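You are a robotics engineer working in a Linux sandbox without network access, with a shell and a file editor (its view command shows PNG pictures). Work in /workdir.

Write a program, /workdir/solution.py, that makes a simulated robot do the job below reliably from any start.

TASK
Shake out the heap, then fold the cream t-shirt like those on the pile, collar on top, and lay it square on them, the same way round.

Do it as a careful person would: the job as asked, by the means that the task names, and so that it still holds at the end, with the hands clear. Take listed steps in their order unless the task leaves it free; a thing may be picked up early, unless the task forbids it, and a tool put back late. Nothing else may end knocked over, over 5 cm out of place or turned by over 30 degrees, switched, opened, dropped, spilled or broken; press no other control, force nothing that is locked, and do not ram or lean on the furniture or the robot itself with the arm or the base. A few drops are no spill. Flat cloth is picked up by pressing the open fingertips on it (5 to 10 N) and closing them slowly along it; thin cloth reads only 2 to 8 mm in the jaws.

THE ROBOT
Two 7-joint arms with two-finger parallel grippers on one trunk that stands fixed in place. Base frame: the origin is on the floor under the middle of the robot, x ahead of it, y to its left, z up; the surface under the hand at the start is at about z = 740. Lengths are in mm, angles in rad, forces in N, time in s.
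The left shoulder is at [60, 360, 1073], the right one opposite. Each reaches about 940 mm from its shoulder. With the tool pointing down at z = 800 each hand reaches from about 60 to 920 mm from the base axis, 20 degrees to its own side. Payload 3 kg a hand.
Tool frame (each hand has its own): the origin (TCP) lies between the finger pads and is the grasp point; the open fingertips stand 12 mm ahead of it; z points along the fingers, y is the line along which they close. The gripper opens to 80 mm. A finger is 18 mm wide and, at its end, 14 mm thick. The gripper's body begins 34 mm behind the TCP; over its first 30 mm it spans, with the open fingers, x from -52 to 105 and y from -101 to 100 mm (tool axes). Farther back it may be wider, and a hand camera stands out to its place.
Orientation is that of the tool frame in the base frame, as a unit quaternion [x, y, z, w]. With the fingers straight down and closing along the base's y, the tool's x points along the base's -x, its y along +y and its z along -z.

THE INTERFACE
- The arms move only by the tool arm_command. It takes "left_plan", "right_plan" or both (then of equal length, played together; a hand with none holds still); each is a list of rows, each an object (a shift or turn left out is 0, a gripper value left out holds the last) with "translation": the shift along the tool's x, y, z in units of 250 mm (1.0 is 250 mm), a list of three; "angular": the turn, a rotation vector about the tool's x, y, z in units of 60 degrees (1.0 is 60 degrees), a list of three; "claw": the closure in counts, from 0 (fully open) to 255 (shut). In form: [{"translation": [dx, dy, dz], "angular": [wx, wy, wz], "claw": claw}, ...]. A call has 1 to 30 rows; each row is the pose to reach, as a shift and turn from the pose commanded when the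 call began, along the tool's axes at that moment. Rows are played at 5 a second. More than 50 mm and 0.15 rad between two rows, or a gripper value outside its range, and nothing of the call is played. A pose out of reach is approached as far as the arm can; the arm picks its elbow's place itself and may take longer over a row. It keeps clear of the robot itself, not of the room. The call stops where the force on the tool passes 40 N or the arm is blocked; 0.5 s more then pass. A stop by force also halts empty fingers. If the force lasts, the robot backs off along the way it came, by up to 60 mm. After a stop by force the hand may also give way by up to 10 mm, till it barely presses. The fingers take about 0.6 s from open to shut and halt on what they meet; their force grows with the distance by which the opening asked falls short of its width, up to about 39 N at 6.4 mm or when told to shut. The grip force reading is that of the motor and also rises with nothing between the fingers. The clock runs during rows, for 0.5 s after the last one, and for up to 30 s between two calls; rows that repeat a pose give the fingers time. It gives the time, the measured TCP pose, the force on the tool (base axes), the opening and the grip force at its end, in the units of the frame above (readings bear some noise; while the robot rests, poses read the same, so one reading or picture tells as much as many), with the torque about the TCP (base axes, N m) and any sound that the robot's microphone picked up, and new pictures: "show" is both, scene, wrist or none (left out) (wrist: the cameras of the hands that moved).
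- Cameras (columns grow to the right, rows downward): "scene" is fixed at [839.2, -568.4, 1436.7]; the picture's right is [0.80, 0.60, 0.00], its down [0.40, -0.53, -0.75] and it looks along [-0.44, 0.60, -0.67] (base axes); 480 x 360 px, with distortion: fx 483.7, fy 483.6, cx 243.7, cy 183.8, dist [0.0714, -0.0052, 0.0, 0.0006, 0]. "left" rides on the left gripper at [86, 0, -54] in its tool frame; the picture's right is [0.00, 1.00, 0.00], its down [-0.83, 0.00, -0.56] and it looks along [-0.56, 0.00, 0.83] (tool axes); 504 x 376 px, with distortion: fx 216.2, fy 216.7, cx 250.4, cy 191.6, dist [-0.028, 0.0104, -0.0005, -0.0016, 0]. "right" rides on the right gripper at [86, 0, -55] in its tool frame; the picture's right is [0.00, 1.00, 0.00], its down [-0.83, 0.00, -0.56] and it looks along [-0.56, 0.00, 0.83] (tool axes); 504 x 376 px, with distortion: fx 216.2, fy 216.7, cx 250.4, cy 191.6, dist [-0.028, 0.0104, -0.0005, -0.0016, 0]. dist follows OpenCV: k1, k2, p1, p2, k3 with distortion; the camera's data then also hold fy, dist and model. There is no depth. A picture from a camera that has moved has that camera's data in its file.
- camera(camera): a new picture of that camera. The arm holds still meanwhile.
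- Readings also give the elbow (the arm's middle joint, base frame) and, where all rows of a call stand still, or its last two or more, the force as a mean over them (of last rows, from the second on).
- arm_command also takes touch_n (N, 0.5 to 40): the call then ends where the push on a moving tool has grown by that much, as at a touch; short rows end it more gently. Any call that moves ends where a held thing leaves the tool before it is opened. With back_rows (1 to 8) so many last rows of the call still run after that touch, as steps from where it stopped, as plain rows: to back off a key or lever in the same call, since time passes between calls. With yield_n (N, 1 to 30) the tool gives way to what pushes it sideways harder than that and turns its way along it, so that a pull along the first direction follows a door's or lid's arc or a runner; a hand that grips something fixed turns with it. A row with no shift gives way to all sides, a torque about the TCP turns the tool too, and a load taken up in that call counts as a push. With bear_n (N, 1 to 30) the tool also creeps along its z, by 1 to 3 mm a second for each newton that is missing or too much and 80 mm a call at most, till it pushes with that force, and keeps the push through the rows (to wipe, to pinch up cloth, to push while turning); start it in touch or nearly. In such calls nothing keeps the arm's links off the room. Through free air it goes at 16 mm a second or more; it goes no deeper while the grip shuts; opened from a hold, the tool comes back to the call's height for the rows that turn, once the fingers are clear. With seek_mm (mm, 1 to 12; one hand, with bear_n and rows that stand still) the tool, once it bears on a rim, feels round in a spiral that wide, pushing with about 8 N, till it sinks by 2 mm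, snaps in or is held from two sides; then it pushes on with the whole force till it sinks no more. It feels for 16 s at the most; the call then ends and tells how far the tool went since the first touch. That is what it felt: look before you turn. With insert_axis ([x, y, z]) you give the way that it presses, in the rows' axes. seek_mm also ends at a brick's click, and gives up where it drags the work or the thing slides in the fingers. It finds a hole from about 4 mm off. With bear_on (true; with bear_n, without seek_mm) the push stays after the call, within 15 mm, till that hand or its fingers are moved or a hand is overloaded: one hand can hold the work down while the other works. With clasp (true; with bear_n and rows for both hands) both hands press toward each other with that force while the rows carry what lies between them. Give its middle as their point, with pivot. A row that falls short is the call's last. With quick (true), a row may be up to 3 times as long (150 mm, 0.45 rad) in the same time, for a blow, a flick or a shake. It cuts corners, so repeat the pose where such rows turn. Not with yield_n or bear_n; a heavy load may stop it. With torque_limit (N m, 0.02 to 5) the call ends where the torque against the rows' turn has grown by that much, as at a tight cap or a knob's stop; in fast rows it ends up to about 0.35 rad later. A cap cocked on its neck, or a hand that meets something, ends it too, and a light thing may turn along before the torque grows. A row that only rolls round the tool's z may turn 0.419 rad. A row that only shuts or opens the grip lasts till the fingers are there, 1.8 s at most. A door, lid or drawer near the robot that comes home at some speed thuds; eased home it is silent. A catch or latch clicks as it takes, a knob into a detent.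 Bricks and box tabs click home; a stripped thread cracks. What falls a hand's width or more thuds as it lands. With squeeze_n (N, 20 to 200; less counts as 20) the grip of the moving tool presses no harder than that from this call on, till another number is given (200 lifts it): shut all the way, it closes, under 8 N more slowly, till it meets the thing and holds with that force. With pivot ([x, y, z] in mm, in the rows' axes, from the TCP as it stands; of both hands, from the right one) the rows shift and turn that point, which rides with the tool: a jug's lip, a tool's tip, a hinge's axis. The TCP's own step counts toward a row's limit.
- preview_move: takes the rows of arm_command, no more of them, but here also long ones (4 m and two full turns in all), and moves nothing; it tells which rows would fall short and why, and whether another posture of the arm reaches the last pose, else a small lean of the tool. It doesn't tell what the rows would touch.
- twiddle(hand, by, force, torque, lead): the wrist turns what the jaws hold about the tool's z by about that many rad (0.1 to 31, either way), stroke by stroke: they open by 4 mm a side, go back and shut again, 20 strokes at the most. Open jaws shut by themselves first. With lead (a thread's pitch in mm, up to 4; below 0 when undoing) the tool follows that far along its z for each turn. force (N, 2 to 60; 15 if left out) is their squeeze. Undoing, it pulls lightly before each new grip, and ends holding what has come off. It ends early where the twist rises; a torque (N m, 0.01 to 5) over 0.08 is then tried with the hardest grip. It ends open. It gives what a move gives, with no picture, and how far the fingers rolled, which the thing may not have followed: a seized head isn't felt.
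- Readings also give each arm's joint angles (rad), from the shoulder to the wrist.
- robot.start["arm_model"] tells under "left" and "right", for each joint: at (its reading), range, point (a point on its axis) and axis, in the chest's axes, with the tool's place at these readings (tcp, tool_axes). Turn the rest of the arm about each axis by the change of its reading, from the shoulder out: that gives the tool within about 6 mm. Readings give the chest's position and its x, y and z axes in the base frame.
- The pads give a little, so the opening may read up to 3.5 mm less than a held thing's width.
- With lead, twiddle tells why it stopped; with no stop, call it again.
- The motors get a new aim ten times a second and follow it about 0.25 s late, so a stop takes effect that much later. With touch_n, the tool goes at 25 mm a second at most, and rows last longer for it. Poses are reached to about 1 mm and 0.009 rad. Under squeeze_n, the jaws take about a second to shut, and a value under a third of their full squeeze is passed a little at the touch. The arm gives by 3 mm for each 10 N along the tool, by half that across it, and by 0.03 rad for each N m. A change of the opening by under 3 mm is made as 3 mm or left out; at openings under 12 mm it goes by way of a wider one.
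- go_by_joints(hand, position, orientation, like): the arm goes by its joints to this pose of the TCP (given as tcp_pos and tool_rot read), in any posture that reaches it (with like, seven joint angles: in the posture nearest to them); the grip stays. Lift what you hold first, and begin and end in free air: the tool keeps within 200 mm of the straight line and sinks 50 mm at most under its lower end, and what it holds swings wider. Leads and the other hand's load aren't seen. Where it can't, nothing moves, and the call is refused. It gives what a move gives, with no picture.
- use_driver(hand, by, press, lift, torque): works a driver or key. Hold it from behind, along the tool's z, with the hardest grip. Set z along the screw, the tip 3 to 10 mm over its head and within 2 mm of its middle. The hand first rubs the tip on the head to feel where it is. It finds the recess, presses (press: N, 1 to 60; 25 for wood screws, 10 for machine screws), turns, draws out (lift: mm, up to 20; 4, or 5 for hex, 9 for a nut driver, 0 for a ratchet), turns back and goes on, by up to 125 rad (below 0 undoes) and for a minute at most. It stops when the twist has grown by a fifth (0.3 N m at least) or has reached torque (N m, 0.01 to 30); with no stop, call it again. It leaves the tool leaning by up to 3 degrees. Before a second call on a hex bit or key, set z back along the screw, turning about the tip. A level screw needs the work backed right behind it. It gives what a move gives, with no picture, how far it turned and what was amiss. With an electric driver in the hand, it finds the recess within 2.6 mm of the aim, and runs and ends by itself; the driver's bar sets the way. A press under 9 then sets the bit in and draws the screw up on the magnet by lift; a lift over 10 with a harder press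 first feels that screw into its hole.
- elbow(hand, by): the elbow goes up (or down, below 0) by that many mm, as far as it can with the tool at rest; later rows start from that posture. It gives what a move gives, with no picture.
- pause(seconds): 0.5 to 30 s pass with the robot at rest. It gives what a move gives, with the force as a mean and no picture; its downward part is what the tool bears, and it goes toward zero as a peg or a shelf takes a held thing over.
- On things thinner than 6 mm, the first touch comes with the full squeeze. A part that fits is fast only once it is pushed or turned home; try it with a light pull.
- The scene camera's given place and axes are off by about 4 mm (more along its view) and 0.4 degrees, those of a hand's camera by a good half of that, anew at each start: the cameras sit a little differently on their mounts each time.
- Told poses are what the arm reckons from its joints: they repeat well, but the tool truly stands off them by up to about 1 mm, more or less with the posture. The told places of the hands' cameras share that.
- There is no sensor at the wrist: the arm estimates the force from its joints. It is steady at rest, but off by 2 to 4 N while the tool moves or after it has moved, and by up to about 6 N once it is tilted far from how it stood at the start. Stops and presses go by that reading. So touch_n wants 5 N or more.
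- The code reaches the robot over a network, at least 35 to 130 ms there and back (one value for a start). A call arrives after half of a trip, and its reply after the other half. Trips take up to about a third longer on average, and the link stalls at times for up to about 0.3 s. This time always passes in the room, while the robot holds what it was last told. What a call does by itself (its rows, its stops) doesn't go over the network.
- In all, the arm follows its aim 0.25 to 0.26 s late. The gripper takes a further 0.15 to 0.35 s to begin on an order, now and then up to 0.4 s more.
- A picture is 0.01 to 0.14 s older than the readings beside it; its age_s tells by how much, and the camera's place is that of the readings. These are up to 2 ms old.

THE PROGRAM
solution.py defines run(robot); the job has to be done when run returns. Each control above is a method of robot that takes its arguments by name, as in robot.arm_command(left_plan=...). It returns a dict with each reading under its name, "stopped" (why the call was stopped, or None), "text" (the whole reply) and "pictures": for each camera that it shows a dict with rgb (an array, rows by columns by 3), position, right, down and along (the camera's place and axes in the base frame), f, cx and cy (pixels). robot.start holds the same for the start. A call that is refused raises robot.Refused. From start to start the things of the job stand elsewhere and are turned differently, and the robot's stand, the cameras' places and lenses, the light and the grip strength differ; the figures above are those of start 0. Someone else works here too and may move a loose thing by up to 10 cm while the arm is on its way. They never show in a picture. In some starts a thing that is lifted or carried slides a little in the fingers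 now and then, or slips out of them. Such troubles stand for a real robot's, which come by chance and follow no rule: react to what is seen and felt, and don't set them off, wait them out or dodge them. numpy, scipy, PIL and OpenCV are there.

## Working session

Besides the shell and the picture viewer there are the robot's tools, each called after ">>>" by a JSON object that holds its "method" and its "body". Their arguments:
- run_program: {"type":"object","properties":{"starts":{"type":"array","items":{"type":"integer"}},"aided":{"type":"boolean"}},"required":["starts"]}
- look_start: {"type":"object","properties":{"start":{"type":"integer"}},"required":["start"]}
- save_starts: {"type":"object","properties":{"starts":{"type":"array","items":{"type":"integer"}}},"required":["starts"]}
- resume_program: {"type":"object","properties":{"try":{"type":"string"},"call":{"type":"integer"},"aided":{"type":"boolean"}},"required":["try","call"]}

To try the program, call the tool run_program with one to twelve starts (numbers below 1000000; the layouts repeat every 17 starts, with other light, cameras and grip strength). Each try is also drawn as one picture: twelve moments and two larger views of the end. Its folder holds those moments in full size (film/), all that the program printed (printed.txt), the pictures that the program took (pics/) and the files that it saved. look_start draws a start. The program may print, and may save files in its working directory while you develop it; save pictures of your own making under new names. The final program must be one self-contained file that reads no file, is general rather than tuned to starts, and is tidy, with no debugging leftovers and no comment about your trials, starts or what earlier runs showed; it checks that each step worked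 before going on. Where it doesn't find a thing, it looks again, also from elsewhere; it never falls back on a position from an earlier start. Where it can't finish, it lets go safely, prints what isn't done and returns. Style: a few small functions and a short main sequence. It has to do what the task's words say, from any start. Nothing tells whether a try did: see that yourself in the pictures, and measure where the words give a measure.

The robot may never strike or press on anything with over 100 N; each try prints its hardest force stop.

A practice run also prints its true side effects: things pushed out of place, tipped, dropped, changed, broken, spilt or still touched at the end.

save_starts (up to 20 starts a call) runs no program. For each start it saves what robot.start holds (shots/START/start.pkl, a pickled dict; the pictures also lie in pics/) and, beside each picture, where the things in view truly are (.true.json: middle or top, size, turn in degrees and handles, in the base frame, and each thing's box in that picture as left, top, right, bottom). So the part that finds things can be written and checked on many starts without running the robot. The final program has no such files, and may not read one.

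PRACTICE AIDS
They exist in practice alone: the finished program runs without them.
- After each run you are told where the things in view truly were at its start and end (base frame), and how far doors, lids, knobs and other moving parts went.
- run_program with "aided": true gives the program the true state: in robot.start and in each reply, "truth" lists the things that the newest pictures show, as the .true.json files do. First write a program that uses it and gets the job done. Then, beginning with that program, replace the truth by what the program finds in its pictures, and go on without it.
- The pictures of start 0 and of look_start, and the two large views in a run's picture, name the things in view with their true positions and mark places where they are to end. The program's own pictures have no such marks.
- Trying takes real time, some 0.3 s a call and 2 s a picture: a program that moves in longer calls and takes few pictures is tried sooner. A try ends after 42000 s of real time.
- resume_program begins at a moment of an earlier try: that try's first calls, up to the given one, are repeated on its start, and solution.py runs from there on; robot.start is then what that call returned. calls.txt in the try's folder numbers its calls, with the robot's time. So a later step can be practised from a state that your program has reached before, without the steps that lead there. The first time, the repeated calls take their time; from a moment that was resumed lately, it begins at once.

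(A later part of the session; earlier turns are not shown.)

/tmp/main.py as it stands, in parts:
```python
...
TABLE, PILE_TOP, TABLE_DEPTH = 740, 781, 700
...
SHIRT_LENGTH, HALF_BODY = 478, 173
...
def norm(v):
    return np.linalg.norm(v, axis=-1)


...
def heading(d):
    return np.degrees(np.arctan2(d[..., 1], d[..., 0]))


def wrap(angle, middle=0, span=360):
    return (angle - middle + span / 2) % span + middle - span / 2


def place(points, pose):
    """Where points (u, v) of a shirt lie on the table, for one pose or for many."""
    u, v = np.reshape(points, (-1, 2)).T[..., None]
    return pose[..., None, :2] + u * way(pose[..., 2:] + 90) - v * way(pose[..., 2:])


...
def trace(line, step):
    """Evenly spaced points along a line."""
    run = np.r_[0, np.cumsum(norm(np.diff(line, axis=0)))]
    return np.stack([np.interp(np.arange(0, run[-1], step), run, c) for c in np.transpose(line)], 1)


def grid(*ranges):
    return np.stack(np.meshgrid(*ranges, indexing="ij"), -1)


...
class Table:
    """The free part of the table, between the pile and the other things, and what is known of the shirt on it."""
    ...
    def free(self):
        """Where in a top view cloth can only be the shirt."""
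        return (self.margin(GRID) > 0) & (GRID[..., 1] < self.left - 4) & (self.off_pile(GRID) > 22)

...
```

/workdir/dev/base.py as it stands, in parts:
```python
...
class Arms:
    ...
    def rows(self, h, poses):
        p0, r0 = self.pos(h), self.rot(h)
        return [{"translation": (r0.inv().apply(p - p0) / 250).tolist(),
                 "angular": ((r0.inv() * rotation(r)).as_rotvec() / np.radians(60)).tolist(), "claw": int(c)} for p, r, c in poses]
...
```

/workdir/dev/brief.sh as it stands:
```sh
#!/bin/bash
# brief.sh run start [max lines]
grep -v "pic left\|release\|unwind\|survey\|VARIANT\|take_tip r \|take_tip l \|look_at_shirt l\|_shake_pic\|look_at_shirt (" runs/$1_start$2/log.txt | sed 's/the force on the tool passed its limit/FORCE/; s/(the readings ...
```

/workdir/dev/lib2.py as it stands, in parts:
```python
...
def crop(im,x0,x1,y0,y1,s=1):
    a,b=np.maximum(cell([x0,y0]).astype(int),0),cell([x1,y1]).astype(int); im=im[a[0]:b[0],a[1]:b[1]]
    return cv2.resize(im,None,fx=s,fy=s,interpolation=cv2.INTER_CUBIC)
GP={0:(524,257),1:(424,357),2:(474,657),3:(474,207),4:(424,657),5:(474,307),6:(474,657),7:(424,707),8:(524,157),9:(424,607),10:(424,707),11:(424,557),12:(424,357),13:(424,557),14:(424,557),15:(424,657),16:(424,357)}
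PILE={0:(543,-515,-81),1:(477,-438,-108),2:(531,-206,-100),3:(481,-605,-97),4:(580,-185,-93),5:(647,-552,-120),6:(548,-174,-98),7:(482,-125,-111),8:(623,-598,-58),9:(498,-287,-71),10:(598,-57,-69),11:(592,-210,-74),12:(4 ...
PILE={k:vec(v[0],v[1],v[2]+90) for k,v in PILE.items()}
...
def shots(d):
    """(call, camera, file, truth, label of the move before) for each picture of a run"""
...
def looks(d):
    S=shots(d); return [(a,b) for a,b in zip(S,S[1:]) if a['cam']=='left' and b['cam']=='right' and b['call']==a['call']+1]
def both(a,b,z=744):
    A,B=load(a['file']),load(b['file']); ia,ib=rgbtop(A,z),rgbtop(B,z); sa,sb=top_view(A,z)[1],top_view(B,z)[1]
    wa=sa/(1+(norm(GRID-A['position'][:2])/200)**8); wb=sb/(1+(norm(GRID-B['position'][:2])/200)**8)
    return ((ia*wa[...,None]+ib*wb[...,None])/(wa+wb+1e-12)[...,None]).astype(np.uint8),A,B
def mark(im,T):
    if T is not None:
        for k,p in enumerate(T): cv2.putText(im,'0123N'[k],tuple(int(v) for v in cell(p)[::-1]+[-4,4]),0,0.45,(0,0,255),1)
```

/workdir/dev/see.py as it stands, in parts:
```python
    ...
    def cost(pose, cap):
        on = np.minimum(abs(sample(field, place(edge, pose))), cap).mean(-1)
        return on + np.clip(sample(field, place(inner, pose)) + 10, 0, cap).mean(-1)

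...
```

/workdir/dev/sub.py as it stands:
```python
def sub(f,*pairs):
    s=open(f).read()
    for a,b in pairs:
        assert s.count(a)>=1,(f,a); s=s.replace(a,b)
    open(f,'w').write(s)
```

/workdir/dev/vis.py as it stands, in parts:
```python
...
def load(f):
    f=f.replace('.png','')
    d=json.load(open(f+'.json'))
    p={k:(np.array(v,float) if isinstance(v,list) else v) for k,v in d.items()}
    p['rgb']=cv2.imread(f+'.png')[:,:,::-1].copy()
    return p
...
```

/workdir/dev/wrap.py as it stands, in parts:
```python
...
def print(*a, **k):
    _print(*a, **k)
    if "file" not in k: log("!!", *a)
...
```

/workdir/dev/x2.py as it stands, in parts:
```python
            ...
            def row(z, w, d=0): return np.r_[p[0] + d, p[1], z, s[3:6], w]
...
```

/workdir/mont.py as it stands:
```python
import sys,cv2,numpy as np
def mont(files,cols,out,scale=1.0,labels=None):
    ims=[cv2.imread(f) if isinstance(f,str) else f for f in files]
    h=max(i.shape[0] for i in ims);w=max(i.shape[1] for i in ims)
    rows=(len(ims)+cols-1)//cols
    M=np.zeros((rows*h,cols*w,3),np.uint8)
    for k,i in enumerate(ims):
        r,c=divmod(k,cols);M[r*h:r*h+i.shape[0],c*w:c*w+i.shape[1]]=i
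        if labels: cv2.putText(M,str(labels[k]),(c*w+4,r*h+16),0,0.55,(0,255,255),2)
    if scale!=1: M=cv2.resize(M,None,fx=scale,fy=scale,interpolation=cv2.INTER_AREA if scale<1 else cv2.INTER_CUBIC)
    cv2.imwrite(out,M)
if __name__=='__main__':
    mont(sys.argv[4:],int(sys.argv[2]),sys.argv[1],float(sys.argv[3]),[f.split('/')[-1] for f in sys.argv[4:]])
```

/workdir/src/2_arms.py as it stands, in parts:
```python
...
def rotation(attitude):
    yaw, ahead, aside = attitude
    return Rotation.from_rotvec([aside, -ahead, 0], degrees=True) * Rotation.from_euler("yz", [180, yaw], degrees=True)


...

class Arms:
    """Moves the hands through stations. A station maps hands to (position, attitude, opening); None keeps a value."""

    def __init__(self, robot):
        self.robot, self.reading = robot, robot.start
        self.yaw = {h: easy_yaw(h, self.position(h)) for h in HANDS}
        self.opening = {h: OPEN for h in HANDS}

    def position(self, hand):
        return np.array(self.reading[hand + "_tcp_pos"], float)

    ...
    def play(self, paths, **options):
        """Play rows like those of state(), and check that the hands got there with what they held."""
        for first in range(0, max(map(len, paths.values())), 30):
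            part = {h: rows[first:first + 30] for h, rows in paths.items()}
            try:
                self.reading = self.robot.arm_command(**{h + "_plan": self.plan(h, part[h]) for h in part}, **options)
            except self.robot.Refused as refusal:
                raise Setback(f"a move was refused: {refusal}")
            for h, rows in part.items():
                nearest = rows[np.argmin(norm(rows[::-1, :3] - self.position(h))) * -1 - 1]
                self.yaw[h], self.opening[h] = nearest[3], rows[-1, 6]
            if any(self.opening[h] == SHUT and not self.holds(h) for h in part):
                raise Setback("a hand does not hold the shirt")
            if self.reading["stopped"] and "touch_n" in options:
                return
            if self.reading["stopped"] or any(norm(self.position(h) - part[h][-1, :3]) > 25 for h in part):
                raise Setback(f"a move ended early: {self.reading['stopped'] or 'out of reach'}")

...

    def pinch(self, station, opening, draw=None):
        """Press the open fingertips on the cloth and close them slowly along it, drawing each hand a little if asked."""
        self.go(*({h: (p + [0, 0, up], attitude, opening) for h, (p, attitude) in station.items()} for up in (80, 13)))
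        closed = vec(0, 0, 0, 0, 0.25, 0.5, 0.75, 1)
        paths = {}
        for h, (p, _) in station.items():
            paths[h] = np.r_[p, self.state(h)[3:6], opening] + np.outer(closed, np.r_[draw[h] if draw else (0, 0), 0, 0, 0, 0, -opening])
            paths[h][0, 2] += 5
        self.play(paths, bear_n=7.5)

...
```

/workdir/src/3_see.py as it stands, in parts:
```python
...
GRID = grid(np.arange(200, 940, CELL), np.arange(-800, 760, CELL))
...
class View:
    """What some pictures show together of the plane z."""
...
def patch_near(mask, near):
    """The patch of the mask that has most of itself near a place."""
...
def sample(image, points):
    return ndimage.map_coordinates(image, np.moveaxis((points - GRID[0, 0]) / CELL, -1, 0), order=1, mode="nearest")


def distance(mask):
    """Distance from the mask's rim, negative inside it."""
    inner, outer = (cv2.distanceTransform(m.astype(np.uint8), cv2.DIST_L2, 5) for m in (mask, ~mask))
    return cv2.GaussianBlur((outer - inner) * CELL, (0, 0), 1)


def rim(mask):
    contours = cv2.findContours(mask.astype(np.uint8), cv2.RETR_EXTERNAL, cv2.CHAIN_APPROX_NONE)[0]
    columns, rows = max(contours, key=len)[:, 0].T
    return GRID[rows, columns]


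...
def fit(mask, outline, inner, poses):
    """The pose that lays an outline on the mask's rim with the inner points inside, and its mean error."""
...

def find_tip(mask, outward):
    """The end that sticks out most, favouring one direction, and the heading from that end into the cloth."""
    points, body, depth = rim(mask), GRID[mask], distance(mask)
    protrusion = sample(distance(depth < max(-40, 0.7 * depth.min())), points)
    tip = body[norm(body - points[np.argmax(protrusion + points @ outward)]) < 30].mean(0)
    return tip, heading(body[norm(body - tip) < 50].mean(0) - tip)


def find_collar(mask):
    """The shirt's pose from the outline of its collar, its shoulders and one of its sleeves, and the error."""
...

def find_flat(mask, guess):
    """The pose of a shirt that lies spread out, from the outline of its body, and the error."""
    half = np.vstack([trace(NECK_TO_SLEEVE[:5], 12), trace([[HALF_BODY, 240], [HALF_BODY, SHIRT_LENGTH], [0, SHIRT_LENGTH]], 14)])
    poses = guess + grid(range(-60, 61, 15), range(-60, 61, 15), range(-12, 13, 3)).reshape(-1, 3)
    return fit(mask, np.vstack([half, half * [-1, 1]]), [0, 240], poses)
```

View /tmp/a.png

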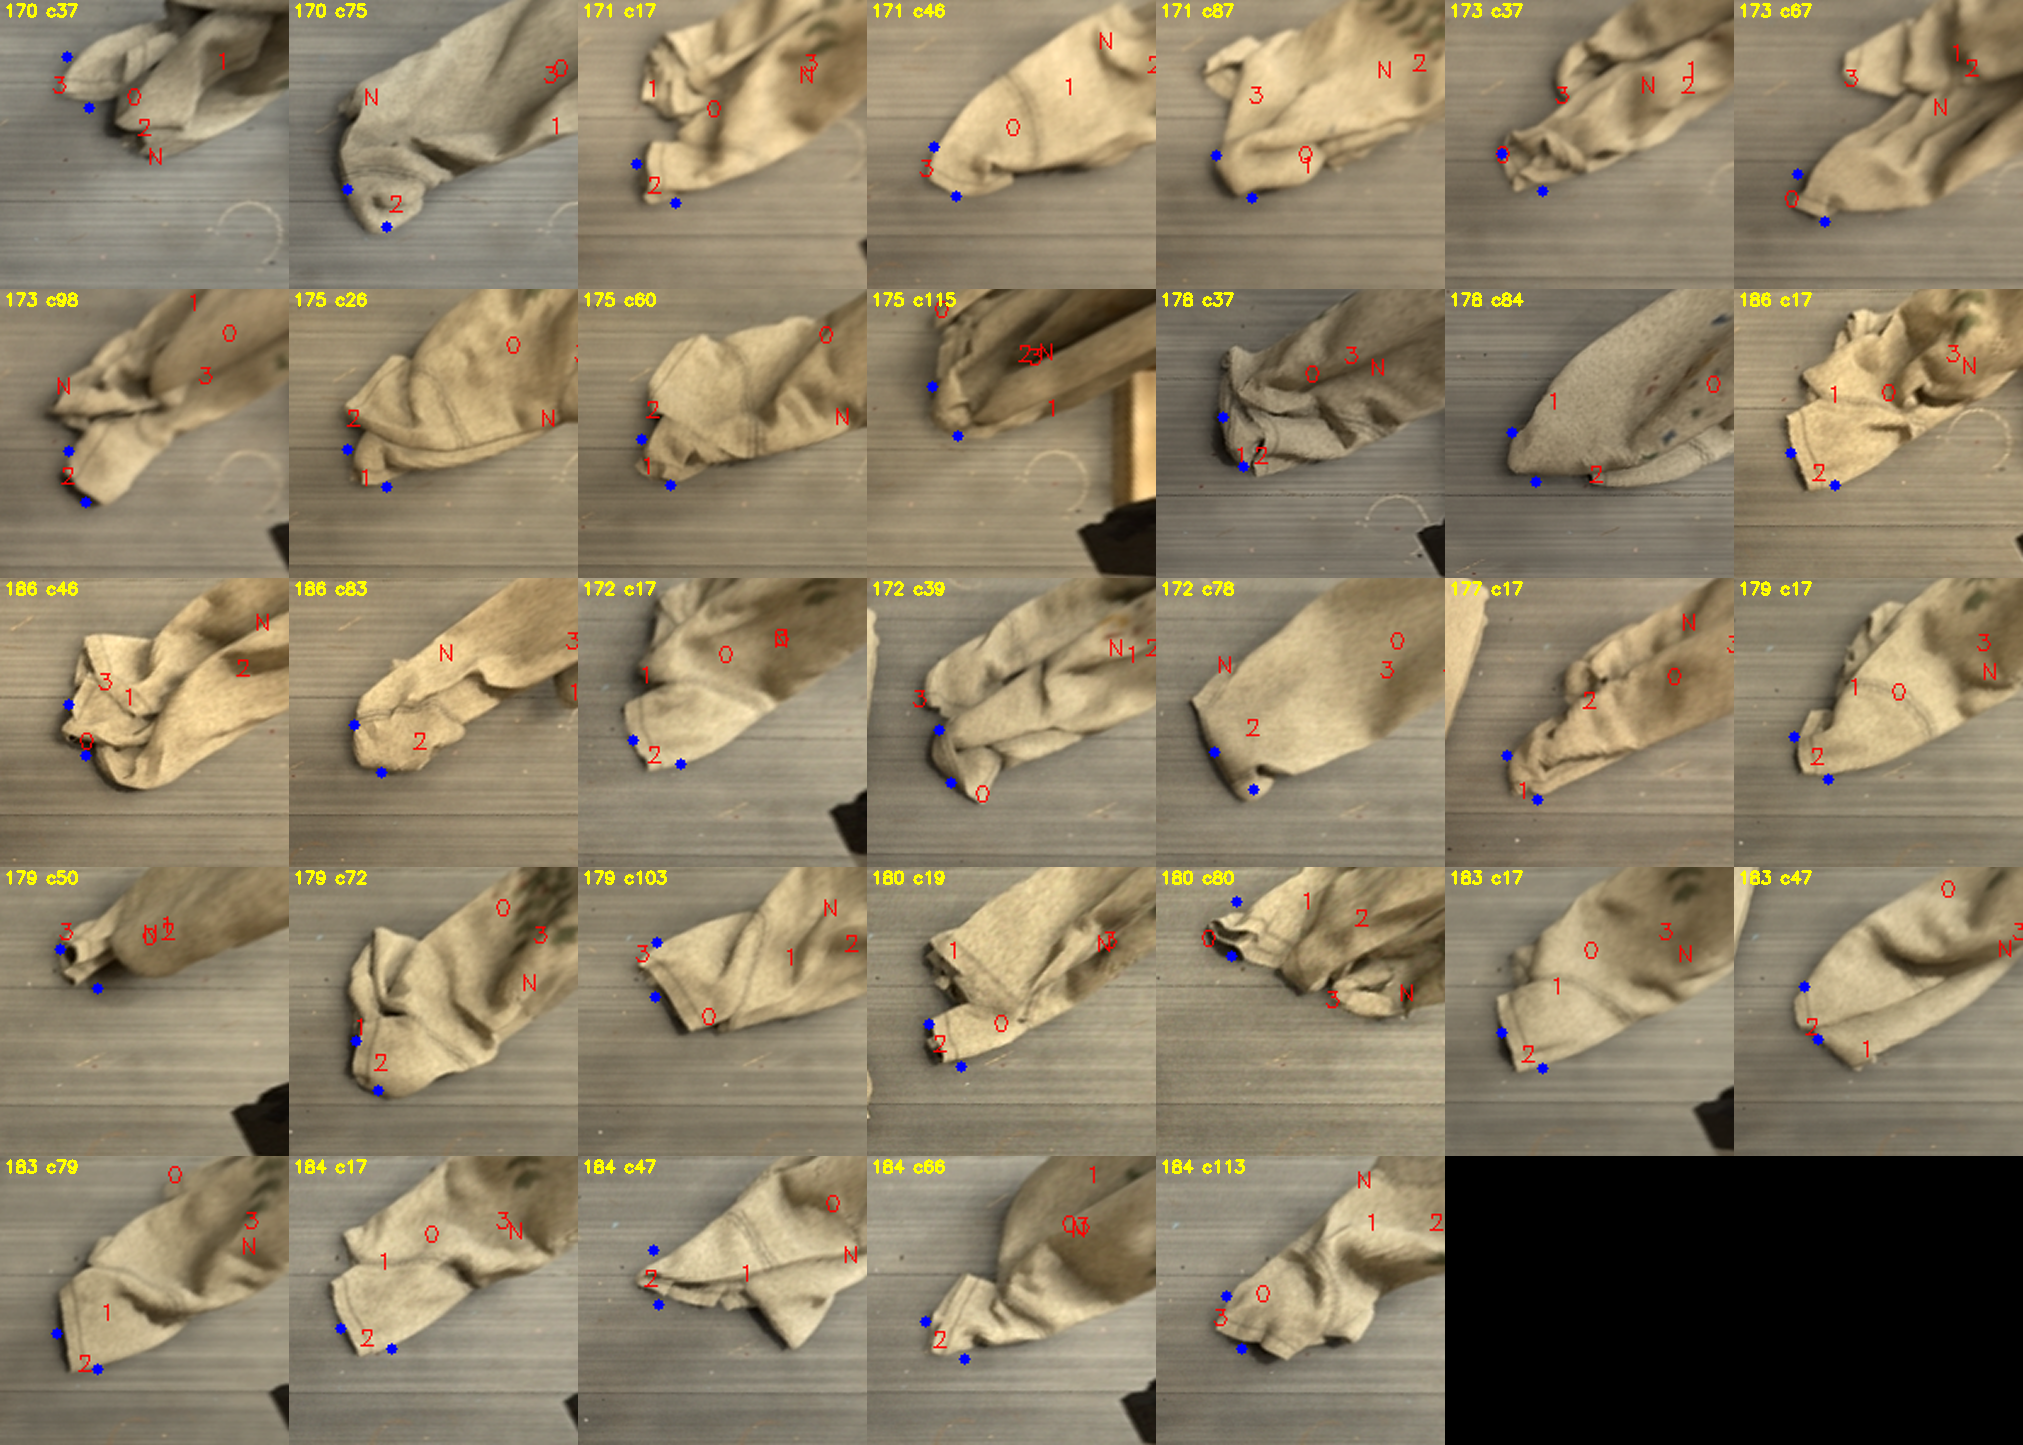

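```bash
cd /workdir && cat > /tmp/a.py <<'E'
exec(open('/workdir/dev/lib2.py').read())
for s in (170,171,173,175,178,186,172,177,179,180,183,184):
    d=f'/workdir/runs/023_start{s}'; S=shots(d); out=[]
    for a,b in zip(S,S[1:]):
        if a['cam']=='scene' and b['cam']=='right' and a['truth'] is not None:
            T=a['truth']; top=np.argmax(T[:,2])
            if top==3: out.append(f"c{b['call']}: 1->2 {heading(T[2,:2]-T[1,:2]):.0f} d{norm(T[2,:2]-T[1,:2]):.0f} z1 {T[1,2]} z2 {T[2,2]} 0->N {heading(T[4,:2]-T[0,:2]):.0f}")
    print(s,*out,sep=' | ')
E
python3 /tmp/a.py; dev/brief.sh 023 175 22; dev/brief.sh 023 178 32;  dev/brief.sh 023 170 14
```

```text
170
171 | c17: 1->2 -10 d124 z1 888 z2 938 0->N 111
173
175 | c26: 1->2 -162 d47 z1 877 z2 925 0->N 42 | c60: 1->2 180 d50 z1 879 z2 925 0->N -17
178 | c37: 1->2 -15 d42 z1 921 z2 989 0->N 109 | c84: 1->2 21 d77 z1 853 z2 916 0->N 148
186 | c17: 1->2 -29 d107 z1 881 z2 940 0->N 111
172 | c17: 1->2 -21 d103 z1 897 z2 951 0->N 136
177 | c17: 1->2 165 d92 z1 900 z2 947 0->N -123
179 | c17: 1->2 -35 d102 z1 877 z2 934 0->N 86 | c72: 1->2 31 d48 z1 872 z2 902 0->N 62
180 | c19: 1->2 -6 d108 z1 866 z2 908 0->N 116
183 | c17: 1->2 -44 d81 z1 893 z2 947 0->N 52 | c47: 1->2 -92 d65 z1 882 z2 941 0->N 43 | c79: 1->2 -31 d61 z1 884 z2 940 0->N 116
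184 | c17: 1->2 -30 d95 z1 881 z2 937 0->N 124 | c47: 1->2 -76 d134 z1 868 z2 925 0->N -3
3 pic right [[583,-211,775],[568,-191,741],[595,-121,741],[650,-269,751],[660,-152,742],832.0]
5 pic right [[583,-211,775],[568,-191,741],[595,-121,741],[650,-269,751],[660,-152,742],832.0] ([647.0,-552.0,771.0],-30.0) ([657.0,-549.0,750.0],-33.
   * find_box ([638.5,-554.4,-29.4],202.5,226.8)
8 pic right [[583,-211,775],[568,-191,741],[595,-121,741],[650,-269,751],[660,-152,742],832.0]
   * find_collar ([530.9,-238.3,215.1],12.3)
   * find_tip ([657.4,-256.7],121.3)
11 [17] take_tip/pinch r [656,-253,754] w4.6 g21 f4 
12 [21] bring_over l [450,457,1120] w80.1 g0 f3 r [579,128,777] w4.4 g20 f1 
17 pic right [[475,-139,763],[571,-182,741],[597,-117,741],[561,216,770],[666,-18,742],814.0]
   * find_collar ([666.2,-49.9,-2.5],6.8)
   * find_tip ([552.2,201.1],-75.2)
20 [36] take_tip/pinch l [554,198,752] w4.0 g26 f10 
21 [40] shake_by_tip l [554,-13,1397] w4.0 g25 f3 r [450,-368,1120] w78.5 g0 f2 
23 pic scene [[551,-53,1044],[609,-78,877],[564,-93,925],[557,0,1389],[614,4,1178],1414.0]
24 [46] shake_by_tip l [454,162,1070] w4.0 g26 f2 
25 [49] shake_by_tip r [645,-167,1039] w78.5 g0 f1 
26 pic right [[446,96,742],[603,-78,742],[533,-91,747],[456,176,1064],[533,136,847],1085.0]
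   * find_tip ([592.7,-76.9],135.8)
28 [56] shake_by_tip/pinch r [589,-71,754] w4.6 g32 f7 
29 [59] lay_stretched l [450,76,1169] w4.0 g26 f1 r [453,-334,1168] w4.6 g32 f2 
30 [62] lay_stretched l [450,132,1170] w4.0 g26 f4 r [450,-388,1170] w4.6 g32 f3 
32 pic scene [[551,-178,975],[448,-394,1150],[425,-360,1097],[451,146,1164],[491,-121,1112],1189.0]
3 pic right [[575,-347,775],[561,-327,741],[589,-257,741],[640,-407,751],[654,-291,742],832.0]
5 pic right [[575,-347,775],[561,-327,741],[589,-257,741],[640,-407,751],[654,-291,742],832.0] ([623.0,-598.0,771.0],32.0) ([628.0,-589.0,750.0],29.0)
   * find_box ([620.2,-602.7,32.0],204.6,226.0)
8 pic right [[575,-347,775],[561,-327,741],[589,-257,741],[640,-407,751],[654,-291,742],832.0]
   * find_collar ([528.3,-370.8,212.7],12.2)
   * find_tip ([651.6,-394.1],116.7)
11 [19] take_tip/pinch r [651,-394,753] w33.9 g0 f2 stopped in row 7 (right hand): FORCE at 40 N 
!! Setback: a move ended early: stopped in row 7 (right hand): FORCE at 40 N 
12 [22] let_go l [450,300,1120] w80.0 g0 f1 r [650,-393,1150] w3.8 g42 f2 
13 [24] let_go l [450,300,1120] w80.0 g0 f1 r [461,-240,1149] w3.8 g41 f2 
14 [27] let_go l [451,301,1120] w80.0 g0 f2 r [622,-242,831] w3.8 g42 f2 
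19 pic right [[440,-278,753],[497,-326,743],[565,-219,741],[617,-290,741],[525,-161,742],830.0]
   * find_collar ([593.1,-156.3,80.1],10.6)
   * find_tip ([601.3,-291.4],99.9)
22 [41] take_tip/pinch r [601,-289,753] w6.1 g27 f8 
23 [45] bring_over l [451,305,1120] w77.8 g0 f2 r [579,-24,776] w5.8 g26 f1 
28 pic right [[460,-266,764],[495,-326,743],[569,-217,741],[584,-29,766],[560,-113,742],808.0]
   * find_collar ([382.2,-181.7,160.3],5.0)
   * find_tip ([593.9,4.1],-111.7)
31 [59] take_tip/pinch l [594,-1,756] w7.7 g32 f7 
32 [63] shake_by_tip l [559,-164,1395] w7.4 g30 f2 r [450,-521,1120] w79.0 g0 f1 
34 pic scene [[577,-211,1071],[587,-173,921],[628,-184,989],[551,-169,1438],[553,-141,1235],1438.0]
35 [69] shake_by_tip l [455,10,1070] w7.4 g30 f2 
36 [72] shake_by_tip r [644,-319,1040] w79.0 g0 f2 
37 pic right [[481,-52,748],[576,-135,743],[576,-111,741],[458,-5,1111],[473,24,898],1111.0]
   * find_tip ([560.2,-146.4],112.1)
39 [79] shake_by_tip/pinch r [558,-140,755] w5.1 g29 f9 
40 [82] lay_stretched l [450,-76,1170] w7.0 g29 f2 r [449,-486,1167] w4.8 g29 f2 
41 [85] lay_stretched l [450,-21,1170] w7.0 g30 f5 r [450,-538,1169] w4.8 g29 f8 
43 pic scene [[459,-315,970],[450,-532,1156],[476,-446,1097],[462,-35,1209],[464,-174,1055],1209.0]
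44 [90] lay_stretched l [730,-21,778] w7.0 g30 f5 r [730,-539,803] w4.8 g29 f7 
49 pic right [[559,-269,748],[785,-378,745],[693,-388,745],[682,7,771],[620,-118,742],788.0]
3 pic right [[569,-204,775],[561,-180,741],[608,-122,741],[614,-280,751],[661,-173,742],831.0]
5 pic right [[569,-204,775],[561,-180,741],[608,-122,741],[614,-280,751],[661,-173,742],831.0] ([543.0,-515.0,771.0],9.0) ([555.0,-504.0,750.0],6.0)
   * find_box ([540.4,-520.3,9.5],204.5,228.8)
8 pic right [[569,-204,775],[561,-180,741],[608,-122,741],[614,-280,751],[661,-173,742],831.0]
   * find_collar ([522.7,-214.9,197.9],13.2)
   * find_tip ([633.3,-268.1],104.7)
11 [16] take_tip/pinch r [632,-265,752] w5.0 g8 f6 
12 [20] bring_over l [450,409,1120] w80.0 g0 f0 r [580,80,777] w5.0 g8 f2 
17 pic right [[460,-156,752],[562,-180,741],[609,-122,741],[583,173,769],[678,-65,767],812.0]
   * find_collar ([674.2,36.2,-0.6],8.0)
   * find_tip ([579.7,161.9],-84.8)
20 [32] take_tip/pinch l [580,159,752] w2.7 g42 f1 stopped in row 8 (left hand): FORCE at 40 N 
!! Setback: a move ended early: stopped in row 8 (left hand): FORCE at 40 N 
21 [35] let_go l [580,159,1150] w2.7 g42 f3 r [450,-300,1120] w78.3 g0 f3 
```

```bash
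cd /workdir && cat > /tmp/b.py <<'E'
exec(open('/workdir/dev/lib2.py').read())
ims=[];lab=[]
for s,c in ((184,14),(184,23),(177,14),(177,23),(177,35),(172,57),(170,None),(183,23)):
    d=f'/workdir/runs/023_start{s}'; S=[a for a in shots(d) if a['cam']=='scene']
    a=[a for a in S if a['call']==c][0] if c else S[-1]
    ims.append(cv2.imread(a['file'])); lab.append(f"{s} c{a['call']}")
mont(ims,4,'/tmp/b.png',1,lab)
E
python3 /tmp/b.py
```

```text
(no output)
```

View /tmp/b.png

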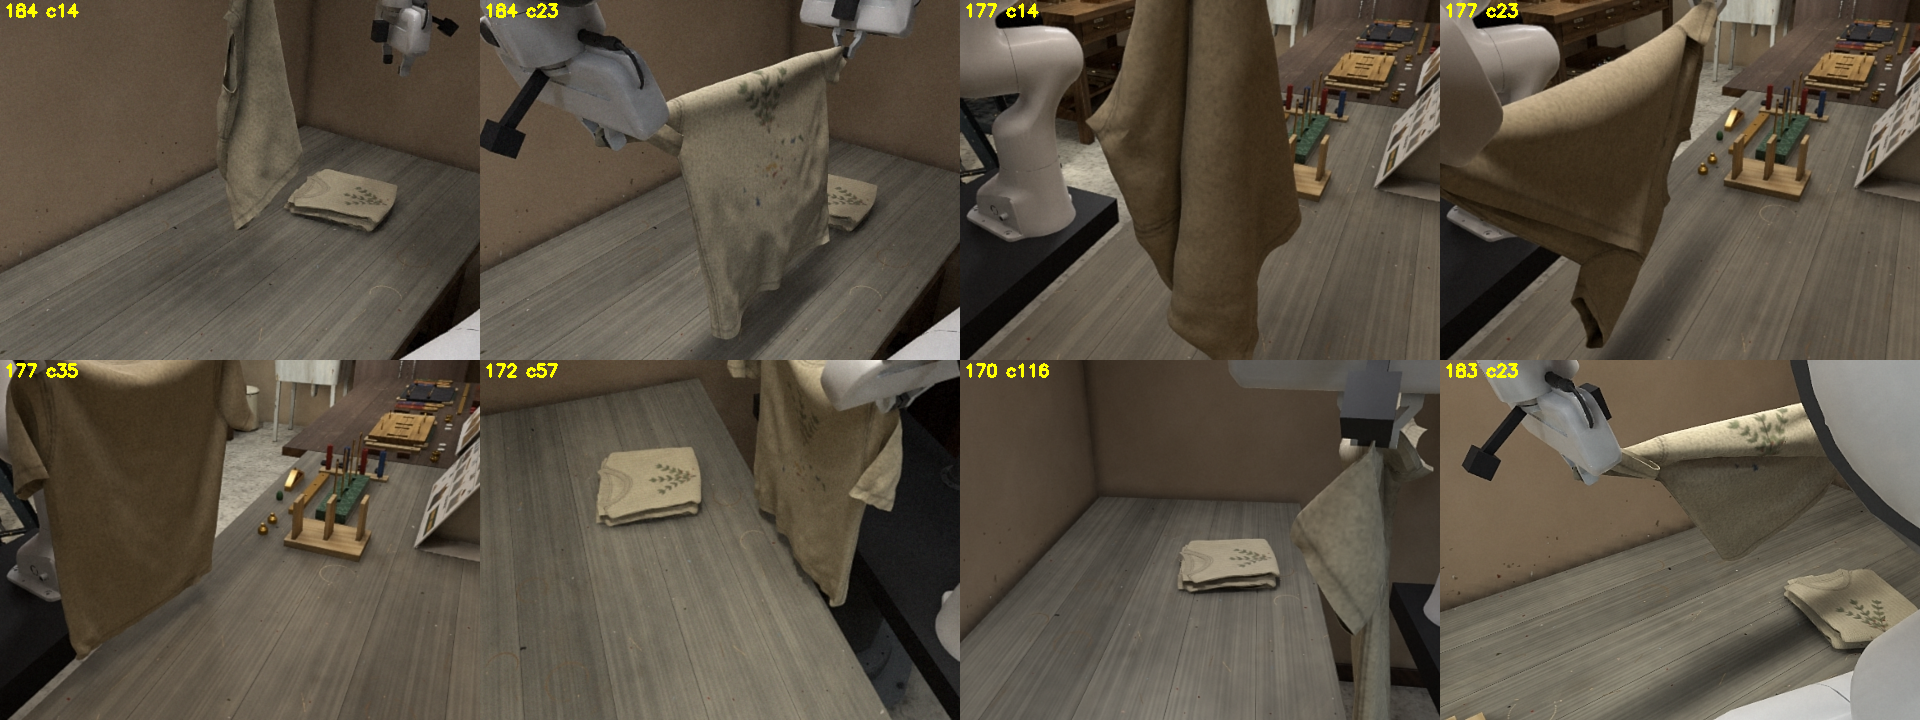

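```bash
cd /workdir && cat > /tmp/a.py <<'E'
exec(open('/workdir/dev/lib2.py').read())
ims=[];lab=[]
for s in (170,173,175,178,183,184):
    d=f'/workdir/runs/023_start{s}'
    for a,b in looks(d):
        if any('bring_over/rel' in h for h in a['hist'][-3:]):
            im,A,B=both(a,b); mark(im,b['truth']); y=b['truth'][:,1].mean() if b['truth'] is not None else 100
            ims.append(crop(im,300,880,y-340,y+340)); lab.append(f"{s} c{b['call']}")
a,b=looks('/workdir/runs/023_start170')[1]; im,A,B=both(a,b); mark(im,b['truth']); ims.append(crop(im,450,740,-340,0,2)); lab.append('heap')
print(len(ims)); ims=[cv2.resize(i,(340,290)) for i in ims]
mont(ims,6,'/tmp/a.png',1,lab)
E
python3 /tmp/a.py
```

```text
17
```

View /tmp/a.png

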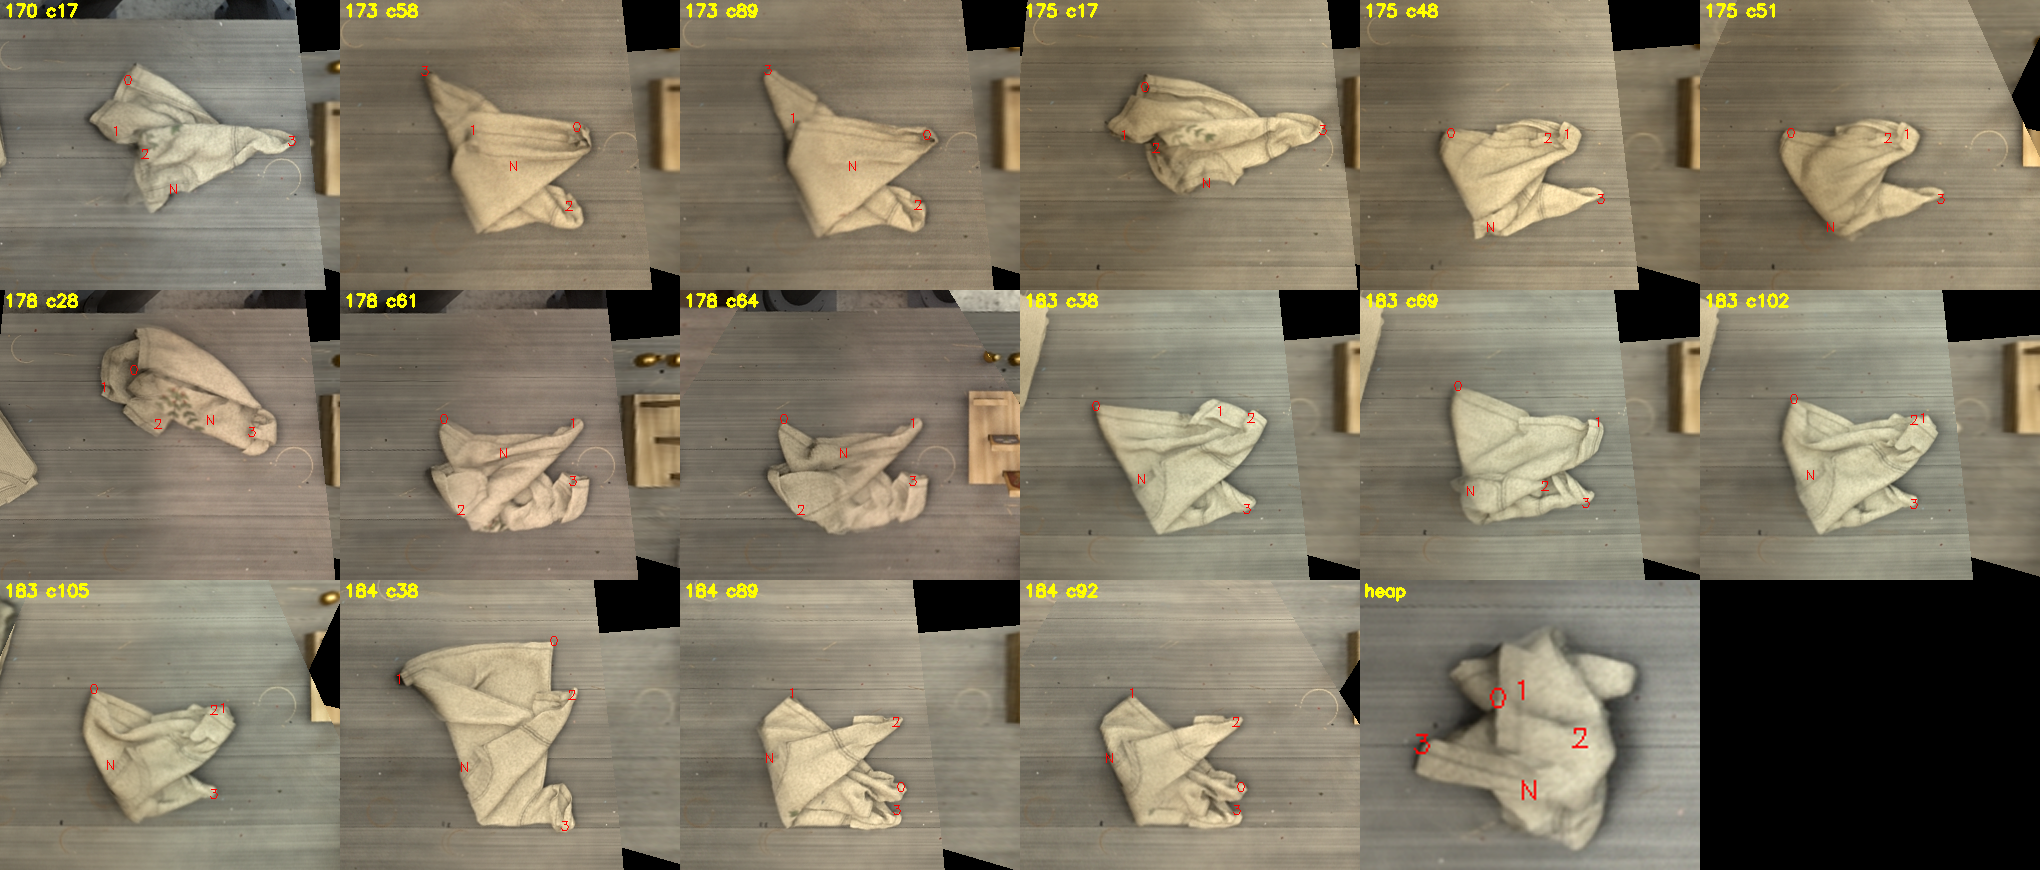

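```bash
cd /workdir && cp -r src dev/src_v1 && cat dev/sub.py && python3 - <<'E'
exec(open('dev/sub.py').read())
sub('src/2_arms.py',
('''class Arms:''','''def floor(row):
    """The least height at which no part of the hand touches the bare table."""
    fingertips = grid([-9, 9], np.array([-1, 1]) * (row[6] / 2 + 14), [12])
    body = grid([-52, 105], [-101, 101], [-34])
    return TABLE + 2.7 - rotation(row[3:6]).apply(np.reshape([fingertips, body], (-1, 3)))[:, 2].min()


class Arms:'''),
('''        for first in range(0, max(map(len, paths.values())), 30):
''','''        for rows in paths.values():
            rows[:, 2] = [max(row[2], floor(row)) for row in rows]
        for first in range(0, max(map(len, paths.values())), 30):
'''),
('''                nearest = rows[np.argmin(norm(rows[::-1, :3] - self.position(h))) * -1 - 1]
                self.yaw[h], self.opening[h] = nearest[3], rows[-1, 6]
''','''                reached = min(rows[::-1], key=lambda row: norm(row[:3] - self.position(h)))
                self.yaw[h], self.opening[h] = reached[3], rows[-1, 6]
'''),
('''    def pinch(self, station, opening, draw=None):
        """Press the open fingertips on the cloth and close them slowly along it, drawing each hand a little if asked."""
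''','''    def pinch(self, station, opening, draw=None, press=True):
        """Set the open fingertips down, pressing where they stand on cloth, and close them slowly with a little draw."""
'''),
('''        self.play(paths, bear_n=7.5)''','''        self.play(paths, **({"bear_n": 7.5} if press else {}))'''))
sub('src/3_see.py',
('''def find_tip(mask, outward):
    """The end that sticks out most, favouring one direction, and the heading from that end into the cloth."""
    points, body, depth = rim(mask), GRID[mask], distance(mask)
    protrusion = sample(distance(depth < max(-40, 0.7 * depth.min())), points)
    tip = body[norm(body - points[np.argmax(protrusion + points @ outward)]) < 30].mean(0)
''','''def find_tip(mask, cost):
    """The end that sticks out most, less a cost of the place, and the heading from that end into the cloth."""
    points, body, depth = rim(mask), GRID[mask], distance(mask)
    protrusion = sample(distance(depth < max(-40, 0.7 * depth.min())), points)
    tip = body[norm(body - points[np.argmax(protrusion - cost(points))]) < 30].mean(0)
'''),
('''def find_flat(''','''def find_hem(mask):
    """The shirt's pose from the outline of its hem and the lower part of its sides, and the error."""
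    poses = np.array([[*p, a] for p in rim(mask)[::4] for a in range(0, 360, 6)])
    half = trace([[HALF_BODY, -190], [HALF_BODY, 0], [0, 0]], 12)
    pose, error = fit(mask, np.vstack([half, half * [-1, 1]]), [[-130, -230], [0, -280], [130, -230]], poses)
    return np.r_[place([0, -SHIRT_LENGTH], pose)[0], pose[2]], error


def find_flat('''))
E
cat > /tmp/a.py <<'E'
exec(open('/workdir/dev/lib2.py').read())
for s in (170,171,173,175,178,186,172,177,179,180,183,184):
    d=f'/workdir/runs/023_start{s}'; k=s%17; T=Table(GP[k][0]-189,GP[k][1]-35,PILE[k],None); free=T.free()
    for a,b in looks(d):
        if any('lay_stretched' in h or 'spread_out/rel' in h for h in a['hist'][-4:]):
            v=View([load(a['file']),load(b['file'])]); t=b['truth']; m=patch_near(v.cloth&free,t[:,:2].mean(0))
            (ph,eh),(pc,ec)=find_hem(m),find_collar(m); c=place([[173,478],[-173,478]],ph)
            print(s,b['call'],a['hist'][-2][:6],f"area {m.sum()*4//1000} leaves {np.sum(v.leaves&m)} hem {eh:.1f} off {min(norm(c-t[:2,:2]).max(),norm(c[::-1]-t[:2,:2]).max()):.0f} h{wrap(ph[2]):.0f} | collar {ec:.1f} off {norm(place([0,15],pc)[0]-t[4,:2]):.0f}")
E
python3 /tmp/a.py
```

```text
def sub(f,*pairs):
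    s=open(f).read()
    for a,b in pairs:
        assert s.count(a)>=1,(f,a); s=s.replace(a,b)
    open(f,'w').write(s)
170 49 lay_st area 117 leaves 281 hem 6.6 off 362 h7 | collar 3.2 off 2
170 61 spread area 150 leaves 0 hem 7.0 off 49 h-10 | collar 5.8 off 392
170 89 lay_st area 102 leaves 0 hem 7.3 off 343 h18 | collar 3.4 off 4
170 100 spread area 148 leaves 192 hem 5.7 off 100 h-16 | collar 5.7 off 130
170 111 spread area 148 leaves 272 hem 6.1 off 108 h-7 | collar 4.5 off 84
171 29 lay_st area 128 leaves 41 hem 2.3 off 10 h15 | collar 4.2 off 236
171 59 lay_st area 125 leaves 0 hem 3.1 off 16 h0 | collar 5.2 off 220
171 99 lay_st area 93 leaves 92 hem 9.8 off 308 h-101 | collar 3.7 off 13
171 110 spread area 148 leaves 0 hem 7.0 off 101 h-24 | collar 5.1 off 75
173 49 lay_st area 93 leaves 123 hem 10.0 off 220 h15 | collar 6.6 off 33
173 80 lay_st area 95 leaves 99 hem 8.4 off 378 h-18 | collar 6.4 off 34
173 112 let_go area 116 leaves 0 hem 6.9 off 363 h16 | collar 3.6 off 2
175 39 lay_st area 66 leaves 58 hem 13.4 off 226 h105 | collar 7.2 off 131
175 72 lay_st area 62 leaves 38 hem 12.9 off 200 h96 | collar 7.1 off 203
178 49 lay_st area 63 leaves 9 hem 11.4 off 251 h137 | collar 5.2 off 6
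178 52 shake_ area 63 leaves 16 hem 11.5 off 247 h135 | collar 5.3 off 5
178 97 lay_st area 71 leaves 13 hem 10.7 off 290 h115 | collar 6.3 off 91
186 29 lay_st area 133 leaves 192 hem 3.6 off 16 h13 | collar 4.3 off 252
186 58 lay_st area 99 leaves 0 hem 8.6 off 338 h147 | collar 4.2 off 1
186 69 spread area 144 leaves 0 hem 5.5 off 343 h-113 | collar 5.2 off 348
186 97 lay_st area 94 leaves 0 hem 9.4 off 367 h-136 | collar 4.2 off 18
172 29 lay_st area 127 leaves 160 hem 2.6 off 29 h17 | collar 5.4 off 256
172 52 lay_st area 105 leaves 46 hem 7.1 off 280 h-9 | collar 2.5 off 15
172 63 spread area 153 leaves 0 hem 5.3 off 331 h-85 | collar 5.3 off 66
172 91 lay_st area 87 leaves 0 hem 9.4 off 299 h128 | collar 3.6 off 6
177 30 lay_st area 121 leaves 0 hem 7.0 off 371 h-17 | collar 1.8 off 3
177 41 spread area 160 leaves 349 hem 3.9 off 41 h-14 | collar 4.3 off 30
177 52 spread area 162 leaves 326 hem 3.0 off 25 h-13 | collar 5.1 off 121
179 30 lay_st area 135 leaves 160 hem 2.2 off 4 h12 | collar 4.7 off 174
179 63 lay_st area 59 leaves 29 hem 13.9 off 338 h114 | collar 6.3 off 187
179 86 lay_st area 132 leaves 161 hem 2.7 off 352 h95 | collar 4.5 off 221
180 32 lay_st area 104 leaves 204 hem 7.0 off 355 h177 | collar 7.3 off 213
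180 93 lay_st area 70 leaves 112 hem 10.6 off 225 h13 | collar 4.8 off 12
183 29 lay_st area 78 leaves 61 hem 10.6 off 298 h124 | collar 5.9 off 103
183 60 lay_st area 76 leaves 80 hem 10.4 off 304 h134 | collar 8.0 off 67
183 93 let_go area 70 leaves 74 hem 11.4 off 253 h122 | collar 5.9 off 98
184 29 lay_st area 134 leaves 208 hem 2.6 off 31 h-5 | collar 5.2 off 262
184 79 lay_st area 75 leaves 54 hem 11.5 off 286 h-128 | collar 6.3 off 118
```

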